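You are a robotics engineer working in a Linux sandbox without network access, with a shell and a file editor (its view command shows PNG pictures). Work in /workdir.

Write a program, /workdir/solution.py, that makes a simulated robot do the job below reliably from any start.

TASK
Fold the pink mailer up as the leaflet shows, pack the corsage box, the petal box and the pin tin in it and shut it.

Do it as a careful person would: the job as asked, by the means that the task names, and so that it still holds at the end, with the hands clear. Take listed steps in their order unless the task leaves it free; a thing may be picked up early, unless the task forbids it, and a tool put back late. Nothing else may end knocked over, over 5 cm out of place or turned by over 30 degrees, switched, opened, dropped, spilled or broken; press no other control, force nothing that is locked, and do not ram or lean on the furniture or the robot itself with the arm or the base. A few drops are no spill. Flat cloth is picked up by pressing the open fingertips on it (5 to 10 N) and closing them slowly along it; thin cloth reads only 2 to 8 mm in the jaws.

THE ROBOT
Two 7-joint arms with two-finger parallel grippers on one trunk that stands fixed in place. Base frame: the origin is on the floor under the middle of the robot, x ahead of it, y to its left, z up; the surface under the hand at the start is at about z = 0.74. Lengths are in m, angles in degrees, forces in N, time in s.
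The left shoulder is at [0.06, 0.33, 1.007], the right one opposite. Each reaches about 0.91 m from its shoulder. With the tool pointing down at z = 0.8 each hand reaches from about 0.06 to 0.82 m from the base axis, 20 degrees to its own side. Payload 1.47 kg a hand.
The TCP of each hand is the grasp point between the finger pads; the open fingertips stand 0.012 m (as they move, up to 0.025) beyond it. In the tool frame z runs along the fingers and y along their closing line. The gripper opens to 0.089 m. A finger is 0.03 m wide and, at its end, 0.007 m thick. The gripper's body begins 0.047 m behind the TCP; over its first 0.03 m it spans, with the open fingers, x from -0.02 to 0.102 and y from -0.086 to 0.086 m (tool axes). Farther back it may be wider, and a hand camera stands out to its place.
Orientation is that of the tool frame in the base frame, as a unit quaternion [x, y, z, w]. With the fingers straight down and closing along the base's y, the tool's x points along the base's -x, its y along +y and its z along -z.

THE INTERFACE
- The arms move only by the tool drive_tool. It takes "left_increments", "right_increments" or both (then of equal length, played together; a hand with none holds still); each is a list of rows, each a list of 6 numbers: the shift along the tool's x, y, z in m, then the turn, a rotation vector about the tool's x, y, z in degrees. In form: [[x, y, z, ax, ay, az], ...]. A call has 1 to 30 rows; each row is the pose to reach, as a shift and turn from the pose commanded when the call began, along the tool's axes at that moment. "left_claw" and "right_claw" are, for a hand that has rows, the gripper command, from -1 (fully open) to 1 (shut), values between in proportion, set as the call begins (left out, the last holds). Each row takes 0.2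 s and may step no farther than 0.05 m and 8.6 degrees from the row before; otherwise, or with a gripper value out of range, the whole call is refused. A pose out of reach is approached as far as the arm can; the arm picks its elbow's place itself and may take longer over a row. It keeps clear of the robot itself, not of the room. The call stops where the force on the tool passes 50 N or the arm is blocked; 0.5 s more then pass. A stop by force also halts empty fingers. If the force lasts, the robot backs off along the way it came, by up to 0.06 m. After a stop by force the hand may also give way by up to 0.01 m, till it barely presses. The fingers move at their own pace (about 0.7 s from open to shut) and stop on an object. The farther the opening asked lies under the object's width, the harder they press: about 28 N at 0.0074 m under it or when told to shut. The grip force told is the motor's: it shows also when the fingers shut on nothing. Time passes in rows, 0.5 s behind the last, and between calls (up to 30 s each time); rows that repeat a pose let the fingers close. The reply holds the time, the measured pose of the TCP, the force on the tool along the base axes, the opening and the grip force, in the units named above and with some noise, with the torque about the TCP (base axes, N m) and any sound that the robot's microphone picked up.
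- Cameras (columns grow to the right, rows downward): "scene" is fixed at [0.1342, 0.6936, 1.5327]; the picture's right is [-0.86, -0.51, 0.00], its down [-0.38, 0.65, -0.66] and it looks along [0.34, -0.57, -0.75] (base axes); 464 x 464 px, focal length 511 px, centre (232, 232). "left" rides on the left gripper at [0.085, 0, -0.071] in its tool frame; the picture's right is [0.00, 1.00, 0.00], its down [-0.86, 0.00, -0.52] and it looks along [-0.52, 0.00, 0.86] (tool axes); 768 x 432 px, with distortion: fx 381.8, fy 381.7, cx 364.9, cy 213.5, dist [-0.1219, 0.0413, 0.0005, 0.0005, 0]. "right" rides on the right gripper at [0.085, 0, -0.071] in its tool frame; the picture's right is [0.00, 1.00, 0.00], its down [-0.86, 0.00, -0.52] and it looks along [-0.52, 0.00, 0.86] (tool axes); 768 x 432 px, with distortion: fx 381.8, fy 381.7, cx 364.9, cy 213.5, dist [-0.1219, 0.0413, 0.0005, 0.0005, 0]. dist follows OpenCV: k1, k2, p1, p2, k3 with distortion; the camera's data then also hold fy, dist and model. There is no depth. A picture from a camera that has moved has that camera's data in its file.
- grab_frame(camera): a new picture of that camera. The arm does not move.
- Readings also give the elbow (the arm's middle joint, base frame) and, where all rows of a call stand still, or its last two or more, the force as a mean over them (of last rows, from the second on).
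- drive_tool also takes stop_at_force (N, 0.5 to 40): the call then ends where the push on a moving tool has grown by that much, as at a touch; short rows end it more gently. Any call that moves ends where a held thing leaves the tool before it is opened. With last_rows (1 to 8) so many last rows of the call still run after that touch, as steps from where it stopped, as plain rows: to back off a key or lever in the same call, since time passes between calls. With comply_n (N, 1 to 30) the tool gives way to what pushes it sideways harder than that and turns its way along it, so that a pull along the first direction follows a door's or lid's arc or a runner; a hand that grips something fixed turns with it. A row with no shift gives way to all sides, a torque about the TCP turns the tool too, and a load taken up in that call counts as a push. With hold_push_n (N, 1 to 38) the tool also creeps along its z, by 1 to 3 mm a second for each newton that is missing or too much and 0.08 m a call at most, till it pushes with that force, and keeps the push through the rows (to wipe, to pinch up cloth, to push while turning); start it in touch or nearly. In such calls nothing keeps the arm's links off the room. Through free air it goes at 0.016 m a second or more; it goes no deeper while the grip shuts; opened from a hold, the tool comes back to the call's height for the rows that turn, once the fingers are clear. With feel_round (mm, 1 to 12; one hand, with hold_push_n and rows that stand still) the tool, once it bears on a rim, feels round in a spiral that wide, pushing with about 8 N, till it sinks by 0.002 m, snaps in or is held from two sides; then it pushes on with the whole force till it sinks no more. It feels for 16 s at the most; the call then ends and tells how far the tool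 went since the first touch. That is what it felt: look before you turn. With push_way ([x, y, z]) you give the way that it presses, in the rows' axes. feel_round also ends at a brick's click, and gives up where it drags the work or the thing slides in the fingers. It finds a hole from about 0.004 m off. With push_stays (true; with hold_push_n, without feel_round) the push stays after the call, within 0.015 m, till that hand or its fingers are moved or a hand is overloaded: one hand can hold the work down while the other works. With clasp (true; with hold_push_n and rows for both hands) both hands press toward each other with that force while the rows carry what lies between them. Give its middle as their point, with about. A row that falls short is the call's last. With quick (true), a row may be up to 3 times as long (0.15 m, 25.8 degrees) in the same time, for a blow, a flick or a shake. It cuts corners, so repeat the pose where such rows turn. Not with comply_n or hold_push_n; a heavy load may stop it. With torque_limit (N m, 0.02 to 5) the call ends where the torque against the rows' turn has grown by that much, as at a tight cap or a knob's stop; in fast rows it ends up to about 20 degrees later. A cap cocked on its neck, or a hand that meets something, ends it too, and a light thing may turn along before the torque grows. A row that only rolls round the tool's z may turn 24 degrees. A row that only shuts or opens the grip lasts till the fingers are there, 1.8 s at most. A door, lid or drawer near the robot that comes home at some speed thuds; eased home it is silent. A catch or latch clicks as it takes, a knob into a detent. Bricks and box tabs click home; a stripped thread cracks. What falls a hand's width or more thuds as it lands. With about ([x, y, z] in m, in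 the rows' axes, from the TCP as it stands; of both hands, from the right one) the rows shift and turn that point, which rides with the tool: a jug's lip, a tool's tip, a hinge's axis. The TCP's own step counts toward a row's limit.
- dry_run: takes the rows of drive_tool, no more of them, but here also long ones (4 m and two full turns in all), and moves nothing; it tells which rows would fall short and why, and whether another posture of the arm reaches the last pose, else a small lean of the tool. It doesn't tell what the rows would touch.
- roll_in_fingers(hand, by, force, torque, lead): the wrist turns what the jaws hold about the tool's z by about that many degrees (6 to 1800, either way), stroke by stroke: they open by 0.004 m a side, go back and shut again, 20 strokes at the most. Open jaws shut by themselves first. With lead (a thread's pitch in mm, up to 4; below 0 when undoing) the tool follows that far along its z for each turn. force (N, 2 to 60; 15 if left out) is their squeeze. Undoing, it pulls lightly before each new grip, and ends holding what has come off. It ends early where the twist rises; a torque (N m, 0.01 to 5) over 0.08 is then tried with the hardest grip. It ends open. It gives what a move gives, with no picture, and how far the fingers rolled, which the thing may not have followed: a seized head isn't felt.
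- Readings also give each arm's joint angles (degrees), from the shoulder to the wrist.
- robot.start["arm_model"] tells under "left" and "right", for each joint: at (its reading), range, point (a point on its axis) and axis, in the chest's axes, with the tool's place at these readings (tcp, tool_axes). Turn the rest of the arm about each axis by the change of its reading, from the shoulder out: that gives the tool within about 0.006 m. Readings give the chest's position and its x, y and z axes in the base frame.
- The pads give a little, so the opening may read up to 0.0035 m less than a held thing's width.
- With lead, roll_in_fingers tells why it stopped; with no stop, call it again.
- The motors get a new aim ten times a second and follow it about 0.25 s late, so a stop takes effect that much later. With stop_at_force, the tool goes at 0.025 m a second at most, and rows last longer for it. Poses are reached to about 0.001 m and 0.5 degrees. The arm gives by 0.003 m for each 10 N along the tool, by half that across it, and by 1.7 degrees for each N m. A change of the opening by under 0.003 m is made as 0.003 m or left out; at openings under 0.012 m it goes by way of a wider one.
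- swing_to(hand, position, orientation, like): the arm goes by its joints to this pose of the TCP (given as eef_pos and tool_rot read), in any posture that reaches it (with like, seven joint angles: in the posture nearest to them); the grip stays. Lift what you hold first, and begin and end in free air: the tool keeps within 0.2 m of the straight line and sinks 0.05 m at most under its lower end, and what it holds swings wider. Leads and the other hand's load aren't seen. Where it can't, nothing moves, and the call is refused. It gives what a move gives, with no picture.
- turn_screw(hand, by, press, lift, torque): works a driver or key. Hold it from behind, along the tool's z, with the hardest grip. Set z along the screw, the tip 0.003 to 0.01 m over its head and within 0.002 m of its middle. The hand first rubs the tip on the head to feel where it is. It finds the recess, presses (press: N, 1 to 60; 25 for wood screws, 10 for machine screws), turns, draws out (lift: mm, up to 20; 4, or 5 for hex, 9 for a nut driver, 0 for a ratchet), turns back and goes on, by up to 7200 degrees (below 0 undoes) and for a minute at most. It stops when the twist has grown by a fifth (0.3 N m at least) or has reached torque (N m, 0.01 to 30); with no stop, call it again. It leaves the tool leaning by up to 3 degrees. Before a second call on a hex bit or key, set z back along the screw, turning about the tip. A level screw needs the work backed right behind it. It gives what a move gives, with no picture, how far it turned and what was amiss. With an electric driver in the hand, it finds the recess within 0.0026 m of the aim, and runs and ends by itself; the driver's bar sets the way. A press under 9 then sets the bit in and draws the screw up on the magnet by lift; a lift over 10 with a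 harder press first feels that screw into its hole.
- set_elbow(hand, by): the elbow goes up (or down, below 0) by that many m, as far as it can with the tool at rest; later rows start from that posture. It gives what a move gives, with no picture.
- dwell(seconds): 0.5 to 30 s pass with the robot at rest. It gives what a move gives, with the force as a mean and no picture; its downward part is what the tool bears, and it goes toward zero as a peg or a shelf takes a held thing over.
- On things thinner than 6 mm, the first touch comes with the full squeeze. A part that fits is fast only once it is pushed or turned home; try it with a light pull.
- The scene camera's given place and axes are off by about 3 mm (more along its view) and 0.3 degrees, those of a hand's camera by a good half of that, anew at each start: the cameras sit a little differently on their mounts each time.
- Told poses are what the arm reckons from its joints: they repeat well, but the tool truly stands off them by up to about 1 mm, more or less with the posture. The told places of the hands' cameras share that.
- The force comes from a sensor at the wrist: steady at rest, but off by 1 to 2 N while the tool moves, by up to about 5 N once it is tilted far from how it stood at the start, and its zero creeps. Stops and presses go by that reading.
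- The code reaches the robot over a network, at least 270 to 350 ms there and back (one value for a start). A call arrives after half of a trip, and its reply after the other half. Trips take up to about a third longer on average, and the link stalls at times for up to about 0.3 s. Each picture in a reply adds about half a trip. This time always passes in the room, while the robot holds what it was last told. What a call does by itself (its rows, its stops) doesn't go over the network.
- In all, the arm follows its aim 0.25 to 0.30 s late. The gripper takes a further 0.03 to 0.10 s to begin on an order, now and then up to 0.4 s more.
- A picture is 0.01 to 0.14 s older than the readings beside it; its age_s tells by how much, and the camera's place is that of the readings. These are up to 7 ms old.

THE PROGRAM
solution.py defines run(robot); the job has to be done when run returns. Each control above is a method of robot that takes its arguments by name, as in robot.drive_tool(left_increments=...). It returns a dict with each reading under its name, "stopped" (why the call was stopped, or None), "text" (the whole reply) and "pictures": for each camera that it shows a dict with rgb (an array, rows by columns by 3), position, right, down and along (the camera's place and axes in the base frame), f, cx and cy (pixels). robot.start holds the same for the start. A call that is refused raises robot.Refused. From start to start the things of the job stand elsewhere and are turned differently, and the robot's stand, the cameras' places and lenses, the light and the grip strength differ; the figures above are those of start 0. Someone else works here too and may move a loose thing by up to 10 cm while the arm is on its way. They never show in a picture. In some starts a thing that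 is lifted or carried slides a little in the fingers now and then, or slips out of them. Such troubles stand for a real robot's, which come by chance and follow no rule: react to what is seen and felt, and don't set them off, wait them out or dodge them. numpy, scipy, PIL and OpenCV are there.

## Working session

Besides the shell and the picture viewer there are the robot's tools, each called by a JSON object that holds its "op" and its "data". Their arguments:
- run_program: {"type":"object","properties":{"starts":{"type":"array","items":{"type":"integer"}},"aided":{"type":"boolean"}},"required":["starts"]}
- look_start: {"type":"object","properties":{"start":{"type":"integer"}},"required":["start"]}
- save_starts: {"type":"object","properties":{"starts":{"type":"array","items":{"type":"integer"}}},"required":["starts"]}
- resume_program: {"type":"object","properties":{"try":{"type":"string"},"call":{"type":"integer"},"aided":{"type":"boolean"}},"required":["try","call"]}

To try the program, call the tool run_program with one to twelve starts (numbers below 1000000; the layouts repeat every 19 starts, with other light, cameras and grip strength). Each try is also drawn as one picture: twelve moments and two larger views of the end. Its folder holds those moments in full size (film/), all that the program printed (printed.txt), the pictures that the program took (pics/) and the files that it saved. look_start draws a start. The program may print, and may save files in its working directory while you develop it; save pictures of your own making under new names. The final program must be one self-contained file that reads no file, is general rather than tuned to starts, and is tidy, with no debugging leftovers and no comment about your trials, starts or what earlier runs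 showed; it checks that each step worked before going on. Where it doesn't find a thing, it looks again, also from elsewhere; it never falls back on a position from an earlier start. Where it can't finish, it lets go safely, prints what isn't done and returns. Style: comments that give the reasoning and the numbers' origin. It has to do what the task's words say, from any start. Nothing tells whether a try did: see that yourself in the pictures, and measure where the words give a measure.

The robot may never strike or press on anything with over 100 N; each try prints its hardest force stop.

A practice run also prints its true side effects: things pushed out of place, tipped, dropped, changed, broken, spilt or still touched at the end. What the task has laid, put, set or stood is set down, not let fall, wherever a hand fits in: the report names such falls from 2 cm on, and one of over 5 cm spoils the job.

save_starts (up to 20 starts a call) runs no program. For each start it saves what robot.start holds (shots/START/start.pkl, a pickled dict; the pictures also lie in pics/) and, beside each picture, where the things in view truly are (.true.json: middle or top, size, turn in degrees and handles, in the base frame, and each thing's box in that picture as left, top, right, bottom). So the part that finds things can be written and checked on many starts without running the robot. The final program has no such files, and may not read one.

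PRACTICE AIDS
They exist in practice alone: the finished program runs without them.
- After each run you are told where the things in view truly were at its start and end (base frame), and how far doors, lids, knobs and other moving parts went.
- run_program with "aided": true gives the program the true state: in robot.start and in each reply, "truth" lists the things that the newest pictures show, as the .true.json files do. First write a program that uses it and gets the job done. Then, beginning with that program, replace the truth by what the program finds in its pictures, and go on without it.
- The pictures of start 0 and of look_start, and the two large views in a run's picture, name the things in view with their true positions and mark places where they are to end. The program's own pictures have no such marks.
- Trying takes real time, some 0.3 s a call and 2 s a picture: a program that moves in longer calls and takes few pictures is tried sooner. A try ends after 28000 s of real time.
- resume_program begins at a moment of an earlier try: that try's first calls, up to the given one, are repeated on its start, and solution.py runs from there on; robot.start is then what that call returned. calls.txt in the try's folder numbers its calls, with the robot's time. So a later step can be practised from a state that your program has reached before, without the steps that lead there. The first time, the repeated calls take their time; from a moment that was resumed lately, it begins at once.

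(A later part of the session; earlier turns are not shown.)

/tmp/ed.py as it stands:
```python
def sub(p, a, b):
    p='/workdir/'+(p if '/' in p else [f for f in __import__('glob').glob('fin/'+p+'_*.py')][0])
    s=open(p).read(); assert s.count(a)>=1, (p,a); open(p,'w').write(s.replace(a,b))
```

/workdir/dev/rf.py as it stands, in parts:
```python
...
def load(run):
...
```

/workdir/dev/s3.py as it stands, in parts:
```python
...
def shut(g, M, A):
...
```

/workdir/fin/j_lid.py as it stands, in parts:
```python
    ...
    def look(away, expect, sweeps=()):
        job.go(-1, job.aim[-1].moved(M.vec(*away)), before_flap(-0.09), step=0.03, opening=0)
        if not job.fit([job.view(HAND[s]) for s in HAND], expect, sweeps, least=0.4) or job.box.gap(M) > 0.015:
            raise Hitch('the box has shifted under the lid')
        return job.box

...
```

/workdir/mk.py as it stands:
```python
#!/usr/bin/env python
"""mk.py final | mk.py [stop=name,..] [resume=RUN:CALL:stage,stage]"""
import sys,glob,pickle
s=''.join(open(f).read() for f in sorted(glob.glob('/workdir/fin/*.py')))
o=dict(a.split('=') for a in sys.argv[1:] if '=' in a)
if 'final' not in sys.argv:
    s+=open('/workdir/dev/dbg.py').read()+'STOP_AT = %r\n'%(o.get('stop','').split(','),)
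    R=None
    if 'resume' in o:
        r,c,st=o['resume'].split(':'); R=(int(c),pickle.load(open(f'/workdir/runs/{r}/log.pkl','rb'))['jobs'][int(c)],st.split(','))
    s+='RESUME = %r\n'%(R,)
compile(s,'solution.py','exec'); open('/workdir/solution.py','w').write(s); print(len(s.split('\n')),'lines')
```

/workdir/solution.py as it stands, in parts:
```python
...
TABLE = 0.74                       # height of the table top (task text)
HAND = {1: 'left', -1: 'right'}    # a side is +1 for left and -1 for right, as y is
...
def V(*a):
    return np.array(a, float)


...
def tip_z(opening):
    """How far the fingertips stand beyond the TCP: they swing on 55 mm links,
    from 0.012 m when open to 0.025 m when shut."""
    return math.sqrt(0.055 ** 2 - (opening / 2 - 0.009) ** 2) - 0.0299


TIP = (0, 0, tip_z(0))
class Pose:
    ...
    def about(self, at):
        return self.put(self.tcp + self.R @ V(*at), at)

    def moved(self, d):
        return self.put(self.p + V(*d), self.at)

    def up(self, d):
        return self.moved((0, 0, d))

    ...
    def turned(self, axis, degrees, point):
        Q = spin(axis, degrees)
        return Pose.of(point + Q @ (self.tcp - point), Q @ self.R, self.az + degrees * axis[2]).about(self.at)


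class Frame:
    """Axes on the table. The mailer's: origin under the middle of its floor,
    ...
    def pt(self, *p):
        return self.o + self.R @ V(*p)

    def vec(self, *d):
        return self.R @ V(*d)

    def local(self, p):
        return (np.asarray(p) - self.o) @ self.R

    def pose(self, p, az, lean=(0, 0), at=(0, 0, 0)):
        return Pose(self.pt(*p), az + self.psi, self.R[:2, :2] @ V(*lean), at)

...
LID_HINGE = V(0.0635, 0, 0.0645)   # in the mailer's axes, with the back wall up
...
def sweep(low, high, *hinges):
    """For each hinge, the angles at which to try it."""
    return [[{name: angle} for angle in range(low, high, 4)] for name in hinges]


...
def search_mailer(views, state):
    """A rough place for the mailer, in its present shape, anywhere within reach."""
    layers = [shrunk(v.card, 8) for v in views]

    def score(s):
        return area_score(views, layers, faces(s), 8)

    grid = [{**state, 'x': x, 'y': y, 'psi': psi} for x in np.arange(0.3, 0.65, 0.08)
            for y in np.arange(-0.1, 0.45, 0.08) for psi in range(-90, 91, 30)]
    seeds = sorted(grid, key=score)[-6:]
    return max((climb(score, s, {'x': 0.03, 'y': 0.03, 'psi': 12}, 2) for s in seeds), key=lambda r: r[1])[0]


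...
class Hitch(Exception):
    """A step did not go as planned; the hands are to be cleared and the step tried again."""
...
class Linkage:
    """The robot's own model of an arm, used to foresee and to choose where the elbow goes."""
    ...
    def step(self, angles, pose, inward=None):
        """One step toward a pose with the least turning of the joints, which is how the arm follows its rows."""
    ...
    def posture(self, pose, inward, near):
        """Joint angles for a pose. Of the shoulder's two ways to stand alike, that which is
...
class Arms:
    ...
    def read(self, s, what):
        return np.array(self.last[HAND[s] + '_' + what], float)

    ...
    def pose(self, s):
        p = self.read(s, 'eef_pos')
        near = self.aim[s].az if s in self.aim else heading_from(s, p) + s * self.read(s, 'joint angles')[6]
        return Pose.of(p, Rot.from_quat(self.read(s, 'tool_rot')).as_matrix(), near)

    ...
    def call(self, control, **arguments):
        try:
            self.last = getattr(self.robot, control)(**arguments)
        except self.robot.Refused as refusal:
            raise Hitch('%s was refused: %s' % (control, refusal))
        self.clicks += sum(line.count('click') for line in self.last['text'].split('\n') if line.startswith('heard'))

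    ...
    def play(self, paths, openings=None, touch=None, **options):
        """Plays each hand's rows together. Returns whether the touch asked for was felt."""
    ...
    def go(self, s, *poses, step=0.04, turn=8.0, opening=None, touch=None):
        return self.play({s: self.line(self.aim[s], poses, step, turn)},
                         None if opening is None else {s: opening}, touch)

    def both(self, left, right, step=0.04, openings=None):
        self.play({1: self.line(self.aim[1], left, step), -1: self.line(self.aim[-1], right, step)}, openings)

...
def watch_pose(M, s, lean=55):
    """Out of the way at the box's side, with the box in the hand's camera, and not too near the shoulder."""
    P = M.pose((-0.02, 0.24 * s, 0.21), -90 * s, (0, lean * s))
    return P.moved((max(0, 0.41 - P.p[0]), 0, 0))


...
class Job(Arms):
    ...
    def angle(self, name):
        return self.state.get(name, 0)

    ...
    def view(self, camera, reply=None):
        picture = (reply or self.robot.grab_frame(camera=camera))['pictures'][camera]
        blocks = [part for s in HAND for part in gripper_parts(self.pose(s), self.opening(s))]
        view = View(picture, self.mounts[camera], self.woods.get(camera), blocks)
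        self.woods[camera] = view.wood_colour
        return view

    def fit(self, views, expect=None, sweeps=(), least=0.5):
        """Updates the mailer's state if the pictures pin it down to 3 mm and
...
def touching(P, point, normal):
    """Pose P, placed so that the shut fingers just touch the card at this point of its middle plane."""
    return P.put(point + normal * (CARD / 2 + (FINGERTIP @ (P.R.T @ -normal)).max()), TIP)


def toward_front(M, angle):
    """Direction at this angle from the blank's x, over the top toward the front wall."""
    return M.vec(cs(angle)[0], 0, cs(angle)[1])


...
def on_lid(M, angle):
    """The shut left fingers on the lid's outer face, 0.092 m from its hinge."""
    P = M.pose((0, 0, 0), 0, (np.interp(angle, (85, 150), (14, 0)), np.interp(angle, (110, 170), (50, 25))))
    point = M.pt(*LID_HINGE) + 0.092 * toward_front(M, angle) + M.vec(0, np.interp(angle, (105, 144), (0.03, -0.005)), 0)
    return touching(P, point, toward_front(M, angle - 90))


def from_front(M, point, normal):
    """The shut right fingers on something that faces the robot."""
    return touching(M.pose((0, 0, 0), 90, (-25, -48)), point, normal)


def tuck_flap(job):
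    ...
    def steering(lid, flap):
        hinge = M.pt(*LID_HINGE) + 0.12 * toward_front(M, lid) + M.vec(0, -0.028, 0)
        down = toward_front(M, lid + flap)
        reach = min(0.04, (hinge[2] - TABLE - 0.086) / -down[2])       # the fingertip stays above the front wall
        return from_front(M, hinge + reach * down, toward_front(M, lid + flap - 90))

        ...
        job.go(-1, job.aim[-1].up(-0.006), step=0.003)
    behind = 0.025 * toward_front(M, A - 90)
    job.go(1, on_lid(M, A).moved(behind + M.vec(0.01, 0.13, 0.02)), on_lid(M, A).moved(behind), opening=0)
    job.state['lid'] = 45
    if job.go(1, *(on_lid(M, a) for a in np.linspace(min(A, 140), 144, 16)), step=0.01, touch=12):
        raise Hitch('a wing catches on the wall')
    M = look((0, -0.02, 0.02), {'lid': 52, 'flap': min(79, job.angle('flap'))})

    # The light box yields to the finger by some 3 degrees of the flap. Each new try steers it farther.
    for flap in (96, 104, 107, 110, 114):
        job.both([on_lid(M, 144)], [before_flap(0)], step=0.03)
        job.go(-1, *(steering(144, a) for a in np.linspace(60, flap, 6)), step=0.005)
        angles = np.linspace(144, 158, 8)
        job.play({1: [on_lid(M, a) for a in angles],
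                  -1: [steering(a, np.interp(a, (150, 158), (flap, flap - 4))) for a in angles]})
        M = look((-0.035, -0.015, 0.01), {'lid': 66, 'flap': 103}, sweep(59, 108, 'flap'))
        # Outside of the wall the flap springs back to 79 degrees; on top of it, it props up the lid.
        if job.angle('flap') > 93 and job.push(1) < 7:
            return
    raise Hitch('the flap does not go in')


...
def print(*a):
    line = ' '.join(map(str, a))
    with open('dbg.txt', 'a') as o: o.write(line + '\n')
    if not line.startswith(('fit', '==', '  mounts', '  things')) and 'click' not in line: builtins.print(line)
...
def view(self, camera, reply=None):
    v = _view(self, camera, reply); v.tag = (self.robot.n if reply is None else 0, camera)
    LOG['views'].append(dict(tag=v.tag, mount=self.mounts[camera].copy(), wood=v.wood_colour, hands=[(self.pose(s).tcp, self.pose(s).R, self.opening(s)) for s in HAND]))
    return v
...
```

```bash
cd /workdir && t(){ awk -v a=$2 -v b=$3 '/^#/{n=substr($1,2)+0} n>=a&&n<=b' runs/$1/trace.txt | sed -E 's/\| q .*//; s/ (L|R)(BE|FE|O|T|I|W)=[0-9-]+//g; s/ t=[0-9]+//; s/ w[0-9.]+//g; s/ (back|front)=(89|90|91)//g' | cut -c1-150; }; t 069_start102 319 362; sed -E 's/ (LT|LI|RT|RI) [0-9\/]+//g' runs/069_start102/dbg.txt | cut -c1-130
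```

```text
#319 look:1720 | l [-2, 7, 149] F[1, 1, 1] | r [-105, -136, 159] F[0, 0, 0] | lid=51 flap=78 
#322 tuck_flap:1738 | l [-2, 7, 149] F[1, 1, 1] | r [-102, -49, 158] F[0, 0, 0] | lid=51 flap=78 
#323 tuck_flap:1739 | l [-1, 7, 149] F[0, 2, 0] | r [-71, -49, 121] F[-1, 0, 2] | lid=51 flap=102 
#324 tuck_flap:1741 | l [-14, 5, 134] F[3, 0, 9] | r [-75, -48, 104] F[-1, -2, 1] | lid=61 flap=101 
#325 look:1720 | l [-14, 5, 134] F[3, 0, 9] | r [-103, -138, 159] F[0, 0, 0] | front=88 lid=62 flap=99 
#328 tuck_flap:1738 | l [0, 10, 149] F[0, 1, 1] | r [-101, -46, 158] F[0, 0, 0] | lid=50 flap=79 
#329 tuck_flap:1739 | l [-5, 9, 149] F[0, 1, 0] | r [-72, -42, 116] F[0, 0, 1] | lid=52 flap=103 
#330 tuck_flap:1741 | l [-17, 7, 135] F[3, 0, 10] | r [-77, -43, 103] F[-1, -1, 0] | lid=62 flap=99 
#331 look:1720 | l [-17, 7, 135] F[3, 1, 10] | r [-115, -130, 158] F[1, 0, 0] | front=88 lid=62 flap=98 
#334 tuck_flap:1738 | l [-3, 8, 149] F[0, 1, 0] | r [-105, -45, 157] F[0, 0, 0] | lid=51 flap=79 
#335 tuck_flap:1739 | l [-8, 8, 149] F[0, 1, 0] | r [-75, -43, 115] F[0, 0, 1] | lid=53 flap=101 
#336 tuck_flap:1741 | l [-23, 7, 130] F[1, 1, 1] | r [-80, -43, 102] F[0, -1, 1] | lid=67 flap=93 
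#337 look:1720 | l [-24, 6, 130] F[1, 2, 0] | r [-119, -131, 158] F[0, 0, 0] | lid=66 flap=78 
#340 tuck_flap:1738 | l [-5, 8, 149] F[0, 1, 0] | r [-107, -47, 158] F[0, -1, 0] | lid=52 flap=78 
#341 tuck_flap:1739 | l [-13, 7, 149] F[0, 1, 0] | r [-78, -44, 114] F[0, 0, 1] | lid=55 flap=98 
#342 tuck_flap:1741 | l [-28, 6, 129] F[1, 2, 1] | r [-84, -43, 101] F[0, 0, 0] | lid=68 flap=86 
#343 look:1720 | l [-27, 6, 130] F[0, 2, 1] | r [-124, -131, 158] F[1, -1, 0] | lid=68 flap=78 
#346 tuck_flap:1738 | l [-5, 8, 149] F[1, 2, 0] | r [-107, -47, 158] F[1, 0, 0] | lid=52 flap=78 
#347 tuck_flap:1739 | l [-16, 7, 149] F[0, 2, 0] | r [-78, -44, 112] F[0, -1, 1] | lid=55 flap=98 
#348 tuck_flap:1741 | l [-31, 6, 130] F[1, 2, 1] | r [-85, -43, 100] F[0, -1, 1] | lid=68 flap=84 
#349 look:1720 | l [-31, 6, 130] F[0, 2, 2] | r [-128, -131, 158] F[1, -1, 0] | lid=68 flap=78 
#352 clear:1003 | l [-31, 6, 130] F[1, 2, 2] | r [-127, -130, 159] F[0, 0, 0] | lid=68 flap=78 
#353 clear:1007 | l [-30, 5, 130] F[1, 1, 2] | r [-147, -165, 240] F[1, 0, 0] | lid=68 flap=78 
#354 clear:1003 | l [-30, 6, 130] F[1, 1, 2] | r [-147, -165, 240] F[0, 0, 0] | lid=70 flap=78 
#355 clear:1007 | l [-28, 30, 240] F[0, 2, 0] | r [-147, -165, 240] F[0, 0, 0] | lid=38 flap=78 
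#359 relocate:942 | l [45, 233, 240] F[0, 2, 0] | r [-86, -228, 241] F[0, 0, 0] | lid=38 flap=78 
#362 tuck_flap:1730 | l [33, 21, 178] F[0, 2, 0] | r [-86, -228, 241] F[1, 0, 0] | lid=38 flap=78 
== shut_lid #313 t=0
== tuck_flap #313 t=0
fit #321 q=0.82 n=222 err -1.2 -2.4 0.9 LW 81/91
fit #327 q=0.85 n=192 err -0.4 -1.8 0.5 flap 87/99 LW 81/91
fit #333 q=0.84 n=171 err -1.9 -2.0 -0.7 flap 99/98 LW 81/91
fit #339 q=0.95 n=186 err -2.7 -2.7 -0.0 flap 76/78 LW 81/91
fit #345 q=0.94 n=161 err -1.8 -2.3 0.0 flap 79/78 LW 81/91
fit #351 q=0.93 n=179 err -2.5 -2.8 0.2 flap 75/78 LW 81/91
shutting the lid: the box has shifted under the lid; looking again
fit #361 q=0.96 n=406 err -2.0 -2.0 -0.5 lid 40/38 flap 79/78 LW 3/91 RW 105/103
== shut_lid #361 t=709
== tuck_flap #361 t=709
fit #366 q=0.79 n=216 err -1.6 -1.9 1.1 LW 3/91
fit #372 q=0.94 n=185 err -2.7 -3.0 0.3 flap 79/78 LW 3/91 RW 106/103
fit #378 q=0.95 n=190 err -2.1 -2.4 -0.3 flap 78/78 LW 3/91
fit #384 q=0.94 n=187 err -1.9 -2.8 -0.3 flap 78/78 LW 3/91
fit #390 q=0.97 n=184 err -1.8 -3.3 0.4 flap 77/78 LW 3/91
shutting the lid: the box has shifted under the lid; looking again
fit #400 q=0.79 n=399 err -1.2 -1.9 -179.7 lid 90/39 flap 85/78 LW 75/91 RW -30/103
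done
```

```bash
cd /workdir && cat > /tmp/exp.py <<'E'
def experiment(job):
    M, A = job.box, job.lid_angle
    cfg = dict(r=0.092, y=-0.005)
    def on_lid(M, angle):
        P = M.pose((0, 0, 0), 0, (np.interp(angle, (85, 150), (14, 0)), np.interp(angle, (110, 170), (50, 25))))
        point = M.pt(*LID_HINGE) + cfg['r'] * toward_front(M, angle) + M.vec(0, np.interp(angle, (105, 144), (0.03, cfg['y'])), 0)
        return touching(P, point, toward_front(M, angle - 90))
    def on_wall(z): return M.pose((-0.037, -0.091, z), 0, (0, -65), TIP)
    def steering(lid, flap):
        hinge = M.pt(*LID_HINGE) + 0.12 * toward_front(M, lid) + M.vec(0, cfg.get('ry', -0.028), 0)
        down = toward_front(M, lid + flap)
        reach = min(0.04, (hinge[2] - TABLE - 0.086) / -down[2])
        return from_front(M, hinge + reach * down, toward_front(M, lid + flap - 90))
    def before_flap(y): return steering(144, 55).moved(M.vec(-0.02, y, 0.01))
    def true(): 
        job.view('right'); job.view('left'); T = SPY.T
        return Frame(T['x'], T['y'], T['psi'])
    job.go(-1, on_wall(0.09).moved(M.vec(0, -0.08, 0.04)), on_wall(0.085), opening=0)
    job.go(-1, on_wall(0.06), step=0.002, touch=4)
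    job.go(-1, job.aim[-1].up(-0.006), step=0.003)
    behind = 0.025 * toward_front(M, A - 90)
    job.go(1, on_lid(M, A).moved(behind + M.vec(0.01, 0.13, 0.02)), on_lid(M, A).moved(behind), opening=0)
    job.go(1, *(on_lid(M, a) for a in np.linspace(min(A, 140), 158, 16)), step=0.01)
    job.go(1, on_lid(M, 144), step=0.01)
    job.go(-1, job.aim[-1].moved(M.vec(0, -0.02, 0.02)), before_flap(-0.09), step=0.03)
    for r, y, ry, L in CASES:
        job.go(1, on_lid(M, 118), step=0.01)
        cfg.update(r=r, y=y, ry=ry); M = true()
        job.go(1, on_lid(M, 118).up(0.002), on_lid(M, 118).moved(M.vec(0, y - np.interp(118, (105, 144), (0.03, y)), 0)), on_lid(M, L), step=0.01)
        M0, M = M, true()
        job.both([on_lid(M, L)], [before_flap(0)], step=0.03)
        job.go(-1, *(steering(L, a) for a in np.linspace(60, 110, 6)), step=0.005)
        job.call('dwell', seconds=1.5)
        T = SPY.T
        print('CASE', r, y, ry, L, 'pre', np.round(M0.local(M.o)[:2] * 1000), round(M.psi - M0.psi), 'flap %.0f lid %.0f' % (T['flap'], T['lid']), 'moved', np.round(M.local(V(T['x'], T['y'], 0))[:2] * 1000), round(T['psi'] - M.psi), 'F', np.round(job.read(1, 'force'), 1), np.round(job.read(-1, 'force'), 1))
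        job.go(-1, job.aim[-1].moved(M.vec(-0.035, -0.015, 0.01)), before_flap(-0.09), step=0.03)
E
python mk.py resume=066_start102:313:experiment && cat /tmp/exp.py >> solution.py && echo "CASES=[(0.092,-0.005,-0.028,144),(0.092,-0.02,-0.02,144),(0.092,-0.028,-0.015,144),(0.092,-0.02,-0.02,148),(0.06,-0.02,-0.02,144),(0.06,-0.028,-0.015,147),(0.06,-0.01,-0.02,147),(0.045,-0.015,-0.015,147)]" >> solution.py
```

```text
1933 lines
```

{"op": "resume_program", "data": {"try": "066_start102", "call": 313, "aided": true}}

```text
start 102: the program ran to its end; ended at 771 s after 87 calls; force stops 0; side effects: mailer lid is still touched; picture: runs/070_start102/film.png
truly, at the start (base frame, m): pink mailer middle [0.369, 0.181, 0.741], turned -90.0 degrees; corsage box middle [0.267, -0.149, 0.756], turned 84.0 degrees; pink mailer inside top [0.373, 0.181, 0.743], turned -90.0 degrees; petal box middle [0.351, -0.158, 0.755], turned 84.0 degrees; pin tin middle [0.436, -0.167, 0.754], turned 84.0 degrees; order board middle [0.351, -0.158, 0.743], turned 84.0 degrees; pink mailer right inner wall middle [0.369, -0.023, 0.741], turned to 0.0 degrees (shut 90.0, open 0.0); pink mailer right wall top middle [0.369, 0.011, 0.741], turned to 0.0 degrees (shut 90.0, open 0.0); pink mailer right back ear middle [0.461, 0.053, 0.741], turned to 0.0 degrees (shut 90.0, open 0.0); pink mailer right outer wall middle [0.369, 0.046, 0.741], turned to 0.0 degrees (shut 90.0, open 0.0); pink mailer back wall middle [0.463, 0.181, 0.741], turned to -0.0 degrees (shut 90.0, open 0.0); pink mailer left back ear middle [0.462, 0.308, 0.741], turned to 0.0 degrees (shut 90.0, open 0.0); pink mailer left outer wall middle [0.37, 0.316, 0.741], turned to 0.0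 degrees (shut 90.0, open 0.0); pink mailer right lid wing middle [0.555, 0.065, 0.741], turned to 0.0 degrees (shut 90.0, open 0.0); pink mailer front wall middle [0.277, 0.181, 0.741], turned to 0.0 degrees (shut 90.0, open 0.0); pink mailer left wall top middle [0.37, 0.351, 0.741], turned to 0.0 degrees (shut 90.0, open 0.0)
truly, at the end (base frame, m): pink mailer middle [0.348, 0.196, 0.741], turned -80.0 degrees; corsage box middle [0.366, 0.138, 0.753], turned -167.0 degrees; petal box middle [0.344, 0.261, 0.752], turned -173.0 degrees; pin tin middle [0.346, 0.203, 0.751], turned 95.0 degrees; pink mailer lid middle [0.361, 0.198, 0.842], turned to 50.3 degrees (shut 90.0, open 0.0); pink mailer back wall middle [0.408, 0.206, 0.773], turned to 91.2 degrees (shut 90.0, open 0.0); pink mailer tuck flap middle [0.294, 0.186, 0.861], turned to 78.6 degrees (shut 90.0, open 0.0); pink mailer right lid wing middle [0.362, 0.11, 0.825], turned to 102.8 degrees (shut 90.0, open 0.0); pink mailer left lid wing middle [0.33, 0.286, 0.824], turned to 90.6 degrees (shut 90.0, open 0.0); pink mailer right wall top middle [0.366, 0.097, 0.804], turned to 90.5 degrees (shut 90.0, open 0.0); pink mailer left wall top middle [0.331, 0.294, 0.804], turned to 93.5 degrees (shut 90.0, open 0.0); pink mailer front wall middle [0.288, 0.185, 0.773], turned to 89.9 degrees (shut 90.0, open 0.0); pink mailer left inner wall middle [0.331, 0.291, 0.773], turned to 85.9 degrees (shut 90.0, open 0.0); pink mailer right outer wall middle [0.366, 0.094, 0.773], turned to 89.6 degrees (shut 90.0, open 0.0); pink mailer left outer wall middle [0.33, 0.298, 0.773], turned to 89.6 degrees (shut 90.0, open 0.0); order board middle [0.351, -0.158, 0.743], turned 84.0 degrees
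truly, parts that move: pink mailer right inner wall turns from 90 (shut) to 0 (open) degrees: 0 at the start, 0 to 88.7 on the way, 88.7 at the end; pink mailer right wall top turns from 90 (shut) to 0 (open) degrees: 0 at the start, 0 to 90.8 on the way, 90.5 at the end; pink mailer right back ear turns from 90 (shut) to 0 (open) degrees: 0 at the start, 0 to 90 on the way, 90 at the end; pink mailer right outer wall turns from 90 (shut) to 0 (open) degrees: 0 at the start, 0 to 90.4 on the way, 89.6 at the end; pink mailer back wall turns from 90 (shut) to 0 (open) degrees: -0 at the start, -0 to 91.2 on the way, 91.2 at the end; pink mailer left back ear turns from 90 (shut) to 0 (open) degrees: 0 at the start, 0 to 89.6 on the way, 89.6 at the end; pink mailer left outer wall turns from 90 (shut) to 0 (open) degrees: 0 at the start, 0 to 89.6 on the way, 89.6 at the end; pink mailer right lid wing turns from 90 (shut) to 0 (open) degrees: 0 at the start, 0 to 103.6 on the way, 102.8 at the end
CASE 0.092 -0.005 -0.028 144 pre [-10.  -1.] 1 flap 104 lid 52 moved [3. 2.] 6 F [ 0.4  1.3 -0.1] [-0.5 -0.6  0.7]
CASE 0.092 -0.02 -0.02 144 pre [-9. -1.] 0 flap 108 lid 53 moved [2. 2.] 3 F [0.6 1.3 0.3] [-0.5 -0.8  1.1]
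CASE 0.092 -0.028 -0.015 144 pre [-9. -2.] -1 flap 108 lid 53 moved [ 3. -0.] 0 F [0.6 1.8 0.6] [-0.5 -0.1  1.2]
CASE 0.092 -0.02 -0.02 148 pre [-10.  -2.] -1 flap 109 lid 56 moved [ 1. -0.] 2 F [0.8 1.4 1.1] [-0.6  0.   0.6]
CASE 0.06 -0.02 -0.02 144 pre [-8. -1.] -1 flap 113 lid 50 moved [-2.  1.] 2 F [ 0.6  1.5 -0.1] [-1.   0.1  1.3]
CASE 0.06 -0.028 -0.015 147 pre [-11.  -1.] -2 flap 115 lid 52 moved [-2. -1.] -1 F [2.4 2.  2. ] [-1.1 -0.2  0. ]
CASE 0.06 -0.01 -0.02 147 pre [-12.  -1.] 0 flap 115 lid 52 moved [-4.  1.] 2 F [1.1 1.6 1.1] [-1.  -0.2  0.9]
CASE 0.045 -0.015 -0.015 147 pre [-14.  -0.] 0 flap 115 lid 50 moved [-4.  1.] 2 F [2.2 2.8 2.5] [-2.2 -1.1  0.5]
done
```

```bash
cd /workdir && python - <<'E'
exec(open('/tmp/ed.py').read())
sub('j','''    """The shut left fingers on the lid's outer face, 0.092 m from its hinge."""''',
'''    """The shut left fingers on the lid's outer face. At 0.08 m from its hinge their push balances that of
    the finger that steers the flap, and at the end they are in line with it, or the light box would turn."""''')
sub('j',"0.092 * toward_front(M, angle) + M.vec(0, np.interp(angle, (105, 144), (0.03, -0.005)), 0)","0.08 * toward_front(M, angle) + M.vec(0, np.interp(angle, (100, 138), (0.03, -0.026)), 0)")
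sub('j',"M.vec(0, -0.028, 0)\n        down","M.vec(0, -0.016, 0)\n        down")
sub('j',"return steering(144, 55).moved(M.vec(-0.02, y, 0.01))","return steering(144, 55).moved(M.vec(-0.02, y, 0.01))")
sub('j',"before_flap(-0.09)","before_flap(-0.1)")
sub('j','''    # The light box yields to the finger by some 3 degrees of the flap. Each new try steers it farther.
    for flap in (114, 118, 122, 126):
        job.both([on_lid(M, 144)], [before_flap(0)], step=0.03)
        job.go(-1, *(steering(144, a) for a in np.linspace(60, flap, 6)), step=0.005)
        angles = np.linspace(144, 158, 8)
        job.play({1: [on_lid(M, a) for a in angles],
                  -1: [steering(a, np.interp(a, (150, 158), (flap, flap - 4))) for a in angles]})
''','''    for flap in (113, 117, 121, 125):      # each new try steers farther
        angles = np.linspace(np.clip(job.lid_angle, 141, 146), 158, 8)
        job.both([on_lid(M, angles[0])], [before_flap(0)], step=0.03)
        job.go(-1, *(steering(angles[0], a) for a in np.linspace(60, flap, 6)), step=0.005)
        job.play({1: [on_lid(M, a) for a in angles],
                  -1: [steering(a, np.interp(a, (152, 158), (flap, flap - 4))) for a in angles]})
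''')
sub('d','''    """A rough place for the mailer, in its present shape, anywhere within reach."""''',
'''    """A rough place for the mailer, in its present shape, anywhere within reach. Shut, it looks
    much the same from both ends, so a heading that is known is only varied a little."""''')
sub('d','''    grid = [{**state, 'x': x, 'y': y, 'psi': psi} for x in np.arange(0.3, 0.65, 0.08)
            for y in np.arange(-0.1, 0.45, 0.08) for psi in range(-90, 91, 30)]''',
'''    headings = state['psi'] + V(-25, 0, 25) if state else range(-90, 91, 30)
    grid = [{**state, 'x': x, 'y': y, 'psi': psi} for x in np.arange(0.3, 0.65, 0.08)
            for y in np.arange(-0.1, 0.45, 0.08) for psi in headings]''')
E
cat > /tmp/t.sh <<'E'
t(){ awk -v a=$2 -v b=$3 '/^#/{n=substr($1,2)+0} n>=a&&n<=b' runs/$1/trace.txt | sed -E 's/\| q .*//; s/ (L|R)(BE|FE|O|T|I|W)=[0-9-]+//g; s/ t=[0-9]+//; s/ w[0-9.]+//g; s/ (back|front)=(89|90|91)//g' | cut -c1-150; }
d(){ sed -E 's/ (LT|LI|RT|RI) [0-9\/]+//g' runs/$1/dbg.txt | cut -c1-130; }
E
python mk.py resume=066_start102:313:close_box && sed -i 's/for flap in (113, 117, 121, 125)/for flap in (90, 102, 113, 117)/' solution.py
```

```text
1935 lines
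```

{"op": "resume_program", "data": {"try": "066_start102", "call": 313, "aided": true}}

```text
start 102: the program ran to its end; ended at 846 s after 117 calls; force stops 0; side effects: none; picture: runs/071_start102/film.png
truly, at the start (base frame, m): pink mailer middle [0.369, 0.181, 0.741], turned -90.0 degrees; corsage box middle [0.267, -0.149, 0.756], turned 84.0 degrees; pink mailer inside top [0.373, 0.181, 0.743], turned -90.0 degrees; petal box middle [0.351, -0.158, 0.755], turned 84.0 degrees; pin tin middle [0.436, -0.167, 0.754], turned 84.0 degrees; order board middle [0.351, -0.158, 0.743], turned 84.0 degrees; pink mailer right inner wall middle [0.369, -0.023, 0.741], turned to 0.0 degrees (shut 90.0, open 0.0); pink mailer right wall top middle [0.369, 0.011, 0.741], turned to 0.0 degrees (shut 90.0, open 0.0); pink mailer right back ear middle [0.461, 0.053, 0.741], turned to 0.0 degrees (shut 90.0, open 0.0); pink mailer right outer wall middle [0.369, 0.046, 0.741], turned to 0.0 degrees (shut 90.0, open 0.0); pink mailer back wall middle [0.463, 0.181, 0.741], turned to -0.0 degrees (shut 90.0, open 0.0); pink mailer left back ear middle [0.462, 0.308, 0.741], turned to 0.0 degrees (shut 90.0, open 0.0); pink mailer left outer wall middle [0.37, 0.316, 0.741], turned to 0.0 degrees (shut 90.0, open 0.0); pink mailer right lid wing middle [0.555, 0.065, 0.741], turned to 0.0 degrees (shut 90.0, open 0.0); pink mailer front wall middle [0.277, 0.181, 0.741], turned to 0.0 degrees (shut 90.0, open 0.0); pink mailer left wall top middle [0.37, 0.351, 0.741], turned to 0.0 degrees (shut 90.0, open 0.0)
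truly, at the end (base frame, m): pink mailer middle [0.497, 0.214, 0.741], turned -77.0 degrees; corsage box middle [0.511, 0.162, 0.753], turned -167.0 degrees; pink mailer inside top [0.501, 0.215, 0.743], turned -77.0 degrees; petal box middle [0.488, 0.27, 0.752], turned -168.0 degrees; pin tin middle [0.489, 0.218, 0.751], turned 98.0 degrees; pink mailer left lid wing middle [0.474, 0.303, 0.822], turned to 90.6 degrees (shut 90.0, open 0.0); pink mailer left wall top middle [0.474, 0.312, 0.804], turned to 93.5 degrees (shut 90.0, open 0.0); pink mailer right lid wing middle [0.515, 0.129, 0.822], turned to 102.9 degrees (shut 90.0, open 0.0); pink mailer right wall top middle [0.521, 0.117, 0.804], turned to 90.5 degrees (shut 90.0, open 0.0); pink mailer left outer wall middle [0.474, 0.315, 0.773], turned to 89.6 degrees (shut 90.0, open 0.0); pink mailer left inner wall middle [0.475, 0.308, 0.773], turned to 85.9 degrees (shut 90.0, open 0.0); pink mailer right outer wall middle [0.521, 0.114, 0.773], turned to 89.6 degrees (shut 90.0, open 0.0); pink mailer tuck flap middle [0.442, 0.201, 0.856], turned to 78.3 degrees (shut 90.0, open 0.0); pink mailer lid middle [0.509, 0.217, 0.84], turned to 52.7 degrees (shut 90.0, open 0.0); order board middle [0.351, -0.158, 0.743], turned 84.0 degrees; pink mailer front wall middle [0.438, 0.2, 0.773], turned to 90.5 degrees (shut 90.0, open 0.0)
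truly, parts that move: pink mailer right inner wall turns from 90 (shut) to 0 (open) degrees: 0 at the start, 0 to 88.8 on the way, 88.8 at the end; pink mailer right wall top turns from 90 (shut) to 0 (open) degrees: 0 at the start, 0 to 90.8 on the way, 90.5 at the end; pink mailer right back ear turns from 90 (shut) to 0 (open) degrees: 0 at the start, 0 to 90 on the way, 89.6 at the end; pink mailer right outer wall turns from 90 (shut) to 0 (open) degrees: 0 at the start, 0 to 90.4 on the way, 89.6 at the end; pink mailer back wall turns from 90 (shut) to 0 (open) degrees: -0 at the start, -0 to 91.2 on the way, 91 at the end; pink mailer left back ear turns from 90 (shut) to 0 (open) degrees: 0 at the start, 0 to 89.5 on the way, 89.5 at the end; pink mailer left outer wall turns from 90 (shut) to 0 (open) degrees: 0 at the start, 0 to 89.6 on the way, 89.6 at the end; pink mailer right lid wing turns from 90 (shut) to 0 (open) degrees: 0 at the start, 0 to 103.6 on the way, 102.9 at the end
shutting the lid: the box has shifted under the lid; looking again
shutting the lid: the box has shifted under the lid; looking again
shutting the lid: the box has shifted under the lid; looking again
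  #422 swing_over: right hand out of reach, approached as far as the arm can: row 1
  #424 swing_over: right hand out of reach, approached as far as the arm can: row 1
Stopped shutting the lid did not work
```

```bash
cd /workdir && . /tmp/t.sh; t 071_start102 316 362; d 071_start102
```

```text
#316 tuck_flap:1731 | l [-19, 231, 331] F[-1, 2, 0] | r [-39, -113, 81] F[-4, -3, 13] | lid=-12 flap=79 
#317 tuck_flap:1733 | l [126, 45, 147] F[-1, 2, -1] | r [-40, -113, 81] F[-3, -2, 12] | lid=-12 flap=79 
#318 tuck_flap:1735 | l [4, -14, 142] F[2, 2, 1] | r [-39, -114, 81] F[-2, -2, 12] | lid=52 flap=78 
#319 look:1723 | l [11, -13, 142] F[0, 2, 1] | r [-102, -134, 158] F[0, 0, 0] | lid=49 flap=78 
#322 tuck_flap:1741 | l [15, -12, 145] F[0, 1, 0] | r [-98, -38, 158] F[0, 0, 0] | lid=46 flap=78 
#323 tuck_flap:1742 | l [15, -12, 144] F[0, 1, -1] | r [-68, -37, 130] F[0, 0, 2] | lid=46 flap=102 
#324 tuck_flap:1743 | l [0, -14, 127] F[2, 1, 4] | r [-73, -37, 106] F[-1, -1, 0] | lid=61 flap=104 
#325 look:1723 | l [0, -14, 127] F[2, 2, 5] | r [-95, -138, 158] F[0, 0, 0] | lid=61 flap=103 
#328 shut_lid:1760 | l [0, -14, 127] F[2, 1, 5] | r [-121, -125, 106] F[1, 0, 0] | lid=61 flap=103 
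#329 shut_lid:1762 | l [-10, -15, 94] F[0, 0, 3] | r [-112, -125, 106] F[0, 0, 1] | lid=86 flap=58 
#330 shut_lid:1766 | l [-9, -15, 93] F[0, 2, 9] | r [-94, -65, 67] F[-1, -1, 3] | lid=86 flap=58 
#331 shut_lid:1767 | l [-10, -16, 94] F[1, 1, 3] | r [-96, -64, 66] F[0, 0, 1] | lid=86 flap=59 
#332 shut_lid:1768 | l [-10, -16, 94] F[1, 1, 3] | r [-121, -84, 86] F[1, 0, 0] | lid=86 flap=59 
#333 shut_lid:1769 | l [-10, -16, 105] F[0, 0, 1] | r [-121, -84, 85] F[1, 0, 0] | lid=79 flap=61 
#334 shut_lid:1773 | l [5, 199, 123] F[0, 1, -1] | r [-14, -241, 209] F[1, 0, 0] | lid=53 flap=62 
#335 swing:820 | l [4, 199, 123] F[0, 1, 0] | r [-14, -241, 210] F[1, 0, 0] | lid=53 flap=62 
#338 tuck_flap:1733 | l [20, -14, 162] F[0, 1, 0] | r [-14, -241, 210] F[0, 0, 0] | lid=53 flap=62 
#339 tuck_flap:1735 | l [5, -14, 142] F[0, 1, 0] | r [-14, -241, 210] F[0, 0, 1] | lid=53 flap=62 
#340 look:1723 | l [5, -14, 142] F[0, 1, 0] | r [-109, -135, 160] F[0, -1, 0] | lid=53 flap=62 
#343 tuck_flap:1741 | l [5, -15, 140] F[0, 2, 0] | r [-107, -35, 160] F[1, -1, 0] | lid=53 flap=62 
#344 tuck_flap:1742 | l [1, -15, 140] F[0, 2, -1] | r [-84, -36, 123] F[0, 0, 1] | lid=56 flap=81 
#345 tuck_flap:1743 | l [-12, -17, 124] F[0, 2, 0] | r [-85, -36, 108] F[1, 0, 0] | lid=67 flap=78 
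#346 look:1723 | l [-12, -17, 125] F[0, 2, 1] | r [-111, -136, 160] F[0, 0, 0] | lid=67 flap=78 
#349 tuck_flap:1741 | l [6, -14, 139] F[0, 2, 0] | r [-105, -35, 160] F[0, 0, 0] | lid=53 flap=78 
#350 tuck_flap:1742 | l [-7, -14, 139] F[0, 2, 0] | r [-85, -31, 116] F[0, 0, 1] | lid=58 flap=85 
#351 tuck_flap:1743 | l [-19, -15, 124] F[0, 2, 1] | r [-88, -31, 105] F[1, 0, 0] | lid=69 flap=78 
#352 look:1723 | l [-19, -15, 125] F[0, 2, 1] | r [-123, -130, 159] F[0, 0, 0] | lid=69 flap=78 
#355 tuck_flap:1741 | l [2, -15, 139] F[0, 2, 0] | r [-108, -35, 159] F[1, 0, 0] | lid=54 flap=78 
#356 tuck_flap:1742 | l [-14, -15, 139] F[0, 2, 0] | r [-86, -32, 110] F[0, 0, 1] | lid=60 flap=85 
#357 tuck_flap:1743 | l [-27, -17, 124] F[0, 2, 0] | r [-91, -32, 102] F[1, 0, 0] | lid=70 flap=78 
#358 look:1723 | l [-27, -17, 124] F[0, 2, 1] | r [-132, -130, 159] F[0, 0, 1] | lid=70 flap=78 
#361 clear:1005 | l [-27, -17, 124] F[0, 1, 0] | r [-132, -130, 159] F[0, 0, 1] | lid=70 flap=78 
#362 clear:1009 | l [-27, -17, 124] F[1, 2, 0] | r [-154, -165, 241] F[1, 0, 0] | lid=70 flap=78 
== shut_lid #313 t=0
== tuck_flap #313 t=0
fit #321 q=0.86 n=251 err -1.6 -2.0 0.6 LW 81/91
fit #327 q=0.88 n=210 err -0.6 -1.9 0.1 flap 97/103 LW 81/91 RW 107/103
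fit #337 q=0.94 n=414 err -1.7 -2.2 -0.9 lid 54/53 flap 62/62 LW 81/91 RW 107/103
== shut_lid #337 t=670
== tuck_flap #337 t=670
fit #342 q=0.86 n=222 err -1.0 -2.5 -0.1 flap 73/62 LW 81/91
fit #348 q=0.85 n=188 err 0.1 -2.0 0.3 flap 75/78 LW 81/91
fit #354 q=0.90 n=168 err -2.7 -2.5 -0.4 flap 78/78 LW 81/91 RW 106/103
fit #360 q=0.96 n=174 err -2.2 -2.4 0.1 flap 76/78 LW 81/91 RW 106/103
shutting the lid: the box has shifted under the lid; looking again
fit #370 q=0.96 n=377 err -0.3 -1.9 -0.4 lid 55/53 flap 77/78 LW 81/91 RW 44/103
== shut_lid #370 t=733
== tuck_flap #370 t=733
fit #375 q=0.80 n=207 err -0.9 -1.3 0.7 LW 81/91 RW 44/103
fit #381 q=0.82 n=134 err -0.5 -1.9 -0.7 flap 74/78 LW 81/91 RW 44/103
fit #387 q=0.84 n=170 err -2.4 -2.9 0.2 flap 77/78 LW 81/91 RW 47/103
shutting the lid: the box has shifted under the lid; looking again
fit #397 q=0.92 n=376 err -0.8 -1.8 -0.1 lid 55/53 flap 77/78 LW 81/91 RW 48/103
== shut_lid #397 t=784
== tuck_flap #397 t=784
fit #402 q=0.81 n=207 err -1.0 -1.0 0.7 LW 81/91 RW 48/103
fit #408 q=0.83 n=140 err 0.1 -0.3 -0.6 flap 76/78 LW 81/91 RW 48/103
fit #414 q=0.80 n=113 err -1.0 -1.0 -0.1 flap 75/78 LW 81/91 RW 49/103
shutting the lid: the box has shifted under the lid; looking again
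  #422 swing_over: right hand out of reach, approached as far as the arm can: row 1
  #424 swing_over: right hand out of reach, approached as far as the arm can: row 1
fit #430 q=0.94 n=358 err 0.3 -1.5 -0.2 lid 56/53 flap 77/78 LW 47/91 RW 50/103
Stopped shutting the lid did not work
```

```bash
cd /workdir && python - <<'E'
p='fin/j_lid.py'
s=open(p).read()
a=s.index("def on_lid(M, angle):")
s=s[:a]+'''SPAN = 0.085     # opening of the left hand across the lid's hinge


def on_lid(M, angle):
    """The open left hand, its front finger on the lid. From 142 degrees on it turns about the other
    fingertip, which then stands behind the back wall as a stop: the light box slides under 0.3 N."""
    a, axis = max(angle, 142), M.vec(0, 1, 0)
    P = M.pose((0.064, -0.024, 0.054), -90, (0, 40), (-0.015, -SPAN / 2, tip_z(SPAN)))
    P = P.turned(axis, 187 - a, P.p).about((-0.015, SPAN / 2, tip_z(SPAN)))
    return P.turned(axis, 0.2 * (angle - a), P.p).moved(SPAN * (toward_front(M, angle) - toward_front(M, a)))


def from_front(M, point, normal):
    """The shut right fingers on something that faces the robot."""
    return touching(M.pose((0, 0, 0), 90, (-25, -48)), point, normal)


def lower_lid(job):
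    """The left hand brings the lid down to 146 degrees, while a right finger holds the box by a wall's top.
    On the way it bends the lid to 158, so that its fold no longer pushes the box off the stop."""
    M, A = job.box, min(job.lid_angle, 140)

    def on_wall(z):
        return M.pose((-0.037, -0.093, z), 0, (0, -65), TIP)

    if A < 125:
        job.go(-1, on_wall(0.09).moved(M.vec(0, -0.08, 0.04)), on_wall(0.085), opening=0)
        job.go(-1, on_wall(0.06), step=0.002, touch=4)
        job.go(-1, job.aim[-1].up(-0.006), step=0.003)
    behind = 0.025 * toward_front(M, A - 90) + M.vec(0.006, 0, 0)
    job.go(1, on_lid(M, A).moved(behind + M.vec(0.01, 0.16, 0.02)), on_lid(M, A).moved(behind), opening=SPAN)
    job.state['lid'] = 45
    if job.go(1, *(on_lid(M, a) for a in np.linspace(A, 158, 20)), step=0.01, touch=20):
        raise Hitch('something catches under the lid')
    job.go(1, on_lid(M, 152), on_lid(M, 146), step=0.01)


def tuck_flap(job):
    """A right finger, in line with the stop, steers the flap in while the lid goes down: at 152
    degrees of the lid, the flap's end is level with the front wall and clears it from 102 on."""
    M = job.box

    def steering(lid, flap):
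        hinge = M.pt(*LID_HINGE) + 0.12 * toward_front(M, lid) + M.vec(0, -0.016, 0)
        down = toward_front(M, lid + flap)
        reach = min(0.04, (hinge[2] - TABLE - 0.086) / -down[2])       # the fingertip stays above the front wall
        return from_front(M, hinge + reach * down, toward_front(M, lid + flap - 90))

    first = steering(146, 55).moved(M.vec(-0.02, 0, 0.01))
    aside = first.moved(M.vec(0, -0.1, 0))
    lower_lid(job)
    job.go(-1, job.aim[-1].moved(M.vec(0, -0.02, 0.02)), aside, step=0.03, opening=0)
    for flap in (113, 117, 121):      # each new try steers farther
        job.both([on_lid(M, 146)], [first], step=0.03)
        job.go(-1, *(steering(146, a) for a in np.linspace(60, flap, 6)), step=0.005)
        angles = np.linspace(146, 158, 8)
        job.play({1: [on_lid(M, a) for a in angles],
                  -1: [steering(a, np.interp(a, (153, 158), (flap, flap - 4))) for a in angles]})
        job.go(-1, job.aim[-1].moved(M.vec(-0.035, -0.015, 0.01)), aside, step=0.03)
        # On top of the wall the flap props up the lid; outside of it, it springs back to 79 degrees.
        if job.go(1, on_lid(M, 163), step=0.002, touch=5):
            continue
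        if not job.fit([job.view(HAND[s]) for s in HAND], {'lid': 71, 'flap': 99}, sweep(59, 104, 'flap'), least=0.4):
            raise Hitch('the mailer is not seen as expected')
        if job.angle('flap') > 90:
            return
    raise Hitch('the flap does not go in')


def shut_lid(job):
    """Only friction keeps the lid shut. So while the left hand presses it home, the right pushes the front
    wall snug against the flap, and the left then lifts off too slowly for the lid to gather speed."""
    M = job.box
    wall = from_front(M, M.pt(-0.0615, -0.03, 0.052), M.vec(-1, 0, 0))
    if job.lid_angle < 160:
        tuck_flap(job)
    else:
        job.both([on_lid(M, 160).moved(M.vec(0.01, y, 0.04)) for y in (0.14, 0)] + [on_lid(M, 160)],
                 [wall.moved(M.vec(-0.04, -0.1, 0.05))], openings={1: SPAN, -1: 0})
    job.go(1, *(on_lid(M, a) for a in range(164, 191, 4)), step=0.003, touch=12)
    down = job.aim[1]
    job.both([down.up(-0.004)], [wall.moved(M.vec(-0.04, -0.04, 0.03)), wall.moved(M.vec(-0.02, 0, 0))], step=0.02)
    job.go(-1, wall.moved(M.vec(0.012, 0, 0)), step=0.002, touch=3)
    job.go(-1, job.aim[-1].moved(M.vec(-0.025, -0.02, 0.02)), step=0.01)
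    job.go(1, down.moved(M.vec(0.003, 0, 0.008)), step=0.001)

    # With its camera underneath, the left hand looks level along the lid, where any gap stands out.
    level = M.pose((0, 0.2, 0.12), 90, (0, 38))
    job.both([job.aim[1].up(0.07), level.up(0.06), level], [watch_pose(M, -1, 70)], step=0.03)
    inside = [{'lid': a, 'flap': 179 - a} for a in range(70, 93, 2)]
    outside = [{'lid': a, 'flap': f} for a in range(35, 70, 5) for f in range(40, 91, 10)]
    job.look({'lid': 90, 'flap': 89}, [inside + outside])
'''
open(p,'w').write(s)
E
python mk.py final >/dev/null; python - <<'E'
import pickle,glob,numpy as np
exec(open('/workdir/solution.py').read())
st=pickle.load(open(sorted(glob.glob('/workdir/shots/*/start.pkl'))[0],'rb'))
L=Linkage(st['arm_model']['left'],1); print(L.model['range'].round().tolist())
M=Frame(0.445,0.21,4)
q=L.posture(watch_pose(M,1).up(0.12),0,np.array([-41,10,0,118,38,94,-143.]))
for P in [on_lid(M,76).moved(M.vec(0.04,0.16,0.02)),on_lid(M,76).moved(M.vec(0.03,0,0))]+[on_lid(M,a) for a in (76,100,125,142,158,182)]:
    for _ in range(25): q=L.step(q,P)
    print(q.round().astype(int).tolist(), (M.local(P.tcp)*1000).round().tolist(), round(P.az), P.lean.round().tolist())
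E
```

```text
[[-175.0, 175.0], [-116.0, 118.0], [-175.0, 175.0], [-3.0, 181.0], [-175.0, 175.0], [-95.0, 178.0], [-175.0, 175.0]]
[-24, 51, 13, 61, 26, 103, -89] [178.0, 133.0, 159.0] -74 [23.0, 44.0]
[-14, 45, 16, 76, 31, 87, -83] [168.0, -27.0, 139.0] -74 [23.0, 44.0]
[-15, 39, 17, 87, 32, 83, -85] [138.0, -27.0, 139.0] -74 [23.0, 44.0]
[-16, 36, 17, 93, 33, 84, -85] [102.0, -27.0, 136.0] -72 [27.0, 44.0]
[-16, 35, 17, 99, 34, 84, -85] [67.0, -27.0, 118.0] -70 [31.0, 45.0]
[-16, 36, 16, 102, 34, 84, -85] [48.0, -27.0, 98.0] -69 [34.0, 46.0]
[-17, 24, 18, 117, 38, 68, -98] [37.0, -27.0, 92.0] -75 [21.0, 43.0]
[-18, 12, 23, 136, 54, 46, -124] [23.0, -27.0, 78.0] -84 [1.0, 40.0]
```

```bash
cd /workdir && python mk.py resume=066_start102:313:close_box && sed -i 's/for flap in (113, 117, 121)/for flap in (92, 101, 105, 113)/' solution.py
```

```text
1942 lines
```

{"op": "resume_program", "data": {"try": "066_start102", "call": 313, "aided": true}}

```text
start 102: the program ran to its end; ended at 710 s after 40 calls; force stops 0; side effects: none; picture: runs/072_start102/film.png
truly, at the start (base frame, m): pink mailer middle [0.369, 0.181, 0.741], turned -90.0 degrees; corsage box middle [0.267, -0.149, 0.756], turned 84.0 degrees; pink mailer inside top [0.373, 0.181, 0.743], turned -90.0 degrees; petal box middle [0.351, -0.158, 0.755], turned 84.0 degrees; pin tin middle [0.436, -0.167, 0.754], turned 84.0 degrees; order board middle [0.351, -0.158, 0.743], turned 84.0 degrees; pink mailer right inner wall middle [0.369, -0.023, 0.741], turned to 0.0 degrees (shut 90.0, open 0.0); pink mailer right wall top middle [0.369, 0.011, 0.741], turned to 0.0 degrees (shut 90.0, open 0.0); pink mailer right back ear middle [0.461, 0.053, 0.741], turned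 to 0.0 degrees (shut 90.0, open 0.0); pink mailer right outer wall middle [0.369, 0.046, 0.741], turned to 0.0 degrees (shut 90.0, open 0.0); pink mailer back wall middle [0.463, 0.181, 0.741], turned to -0.0 degrees (shut 90.0, open 0.0); pink mailer left back ear middle [0.462, 0.308, 0.741], turned to 0.0 degrees (shut 90.0, open 0.0); pink mailer left outer wall middle [0.37, 0.316, 0.741], turned to 0.0 degrees (shut 90.0, open 0.0); pink mailer right lid wing middle [0.555, 0.065, 0.741], turned to 0.0 degrees (shut 90.0, open 0.0); pink mailer front wall middle [0.277, 0.181, 0.741], turned to 0.0 degrees (shut 90.0, open 0.0); pink mailer left wall top middle [0.37, 0.351, 0.741], turned to 0.0 degrees (shut 90.0, open 0.0)
truly, at the end (base frame, m): pink mailer left wall top middle [0.446, 0.307, 0.804], turned to 93.5 degrees (shut 90.0, open 0.0); pink mailer left outer wall middle [0.446, 0.31, 0.773], turned to 89.6 degrees (shut 90.0, open 0.0); pink mailer left lid wing middle [0.447, 0.299, 0.779], turned to 90.7 degrees (shut 90.0, open 0.0); pink mailer left inner wall middle [0.446, 0.303, 0.773], turned to 85.8 degrees (shut 90.0, open 0.0); pink mailer right wall top middle [0.449, 0.107, 0.804], turned to 90.8 degrees (shut 90.0, open 0.0); pink mailer lid middle [0.448, 0.207, 0.802], turned to 91.5 degrees (shut 90.0, open 0.0); pink mailer back wall middle [0.509, 0.208, 0.773], turned to 90.7 degrees (shut 90.0, open 0.0); pink mailer right outer wall middle [0.449, 0.103, 0.773], turned to 89.6 degrees (shut 90.0, open 0.0); pink mailer tuck flap middle [0.389, 0.206, 0.772], turned to 88.1 degrees (shut 90.0, open 0.0); pink mailer front wall middle [0.386, 0.206, 0.773], turned to 89.7 degrees (shut 90.0, open 0.0); pink mailer right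 inner wall middle [0.449, 0.11, 0.773], turned to 88.6 degrees (shut 90.0, open 0.0); pink mailer right lid wing middle [0.45, 0.12, 0.779], turned to 103.0 degrees (shut 90.0, open 0.0); order board middle [0.351, -0.158, 0.743], turned 84.0 degrees; mailer leaflet middle [0.84, 0.329, 0.873], turned -107.0 degrees
truly, parts that move: pink mailer right inner wall turns from 90 (shut) to 0 (open) degrees: 0 at the start, 0 to 88.6 on the way, 88.6 at the end; pink mailer right wall top turns from 90 (shut) to 0 (open) degrees: 0 at the start, 0 to 90.8 on the way, 90.8 at the end; pink mailer right back ear turns from 90 (shut) to 0 (open) degrees: 0 at the start, 0 to 90 on the way, 89.6 at the end; pink mailer right outer wall turns from 90 (shut) to 0 (open) degrees: 0 at the start, 0 to 90.4 on the way, 89.6 at the end; pink mailer back wall turns from 90 (shut) to 0 (open) degrees: -0 at the start, -0 to 91.2 on the way, 90.7 at the end; pink mailer left back ear turns from 90 (shut) to 0 (open) degrees: 0 at the start, 0 to 89.5 on the way, 89.5 at the end; pink mailer left outer wall turns from 90 (shut) to 0 (open) degrees: 0 at the start, 0 to 89.6 on the way, 89.6 at the end; pink mailer right lid wing turns from 90 (shut) to 0 (open) degrees: 0 at the start, 0 to 103.6 on the way, 103 at the end
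done
```

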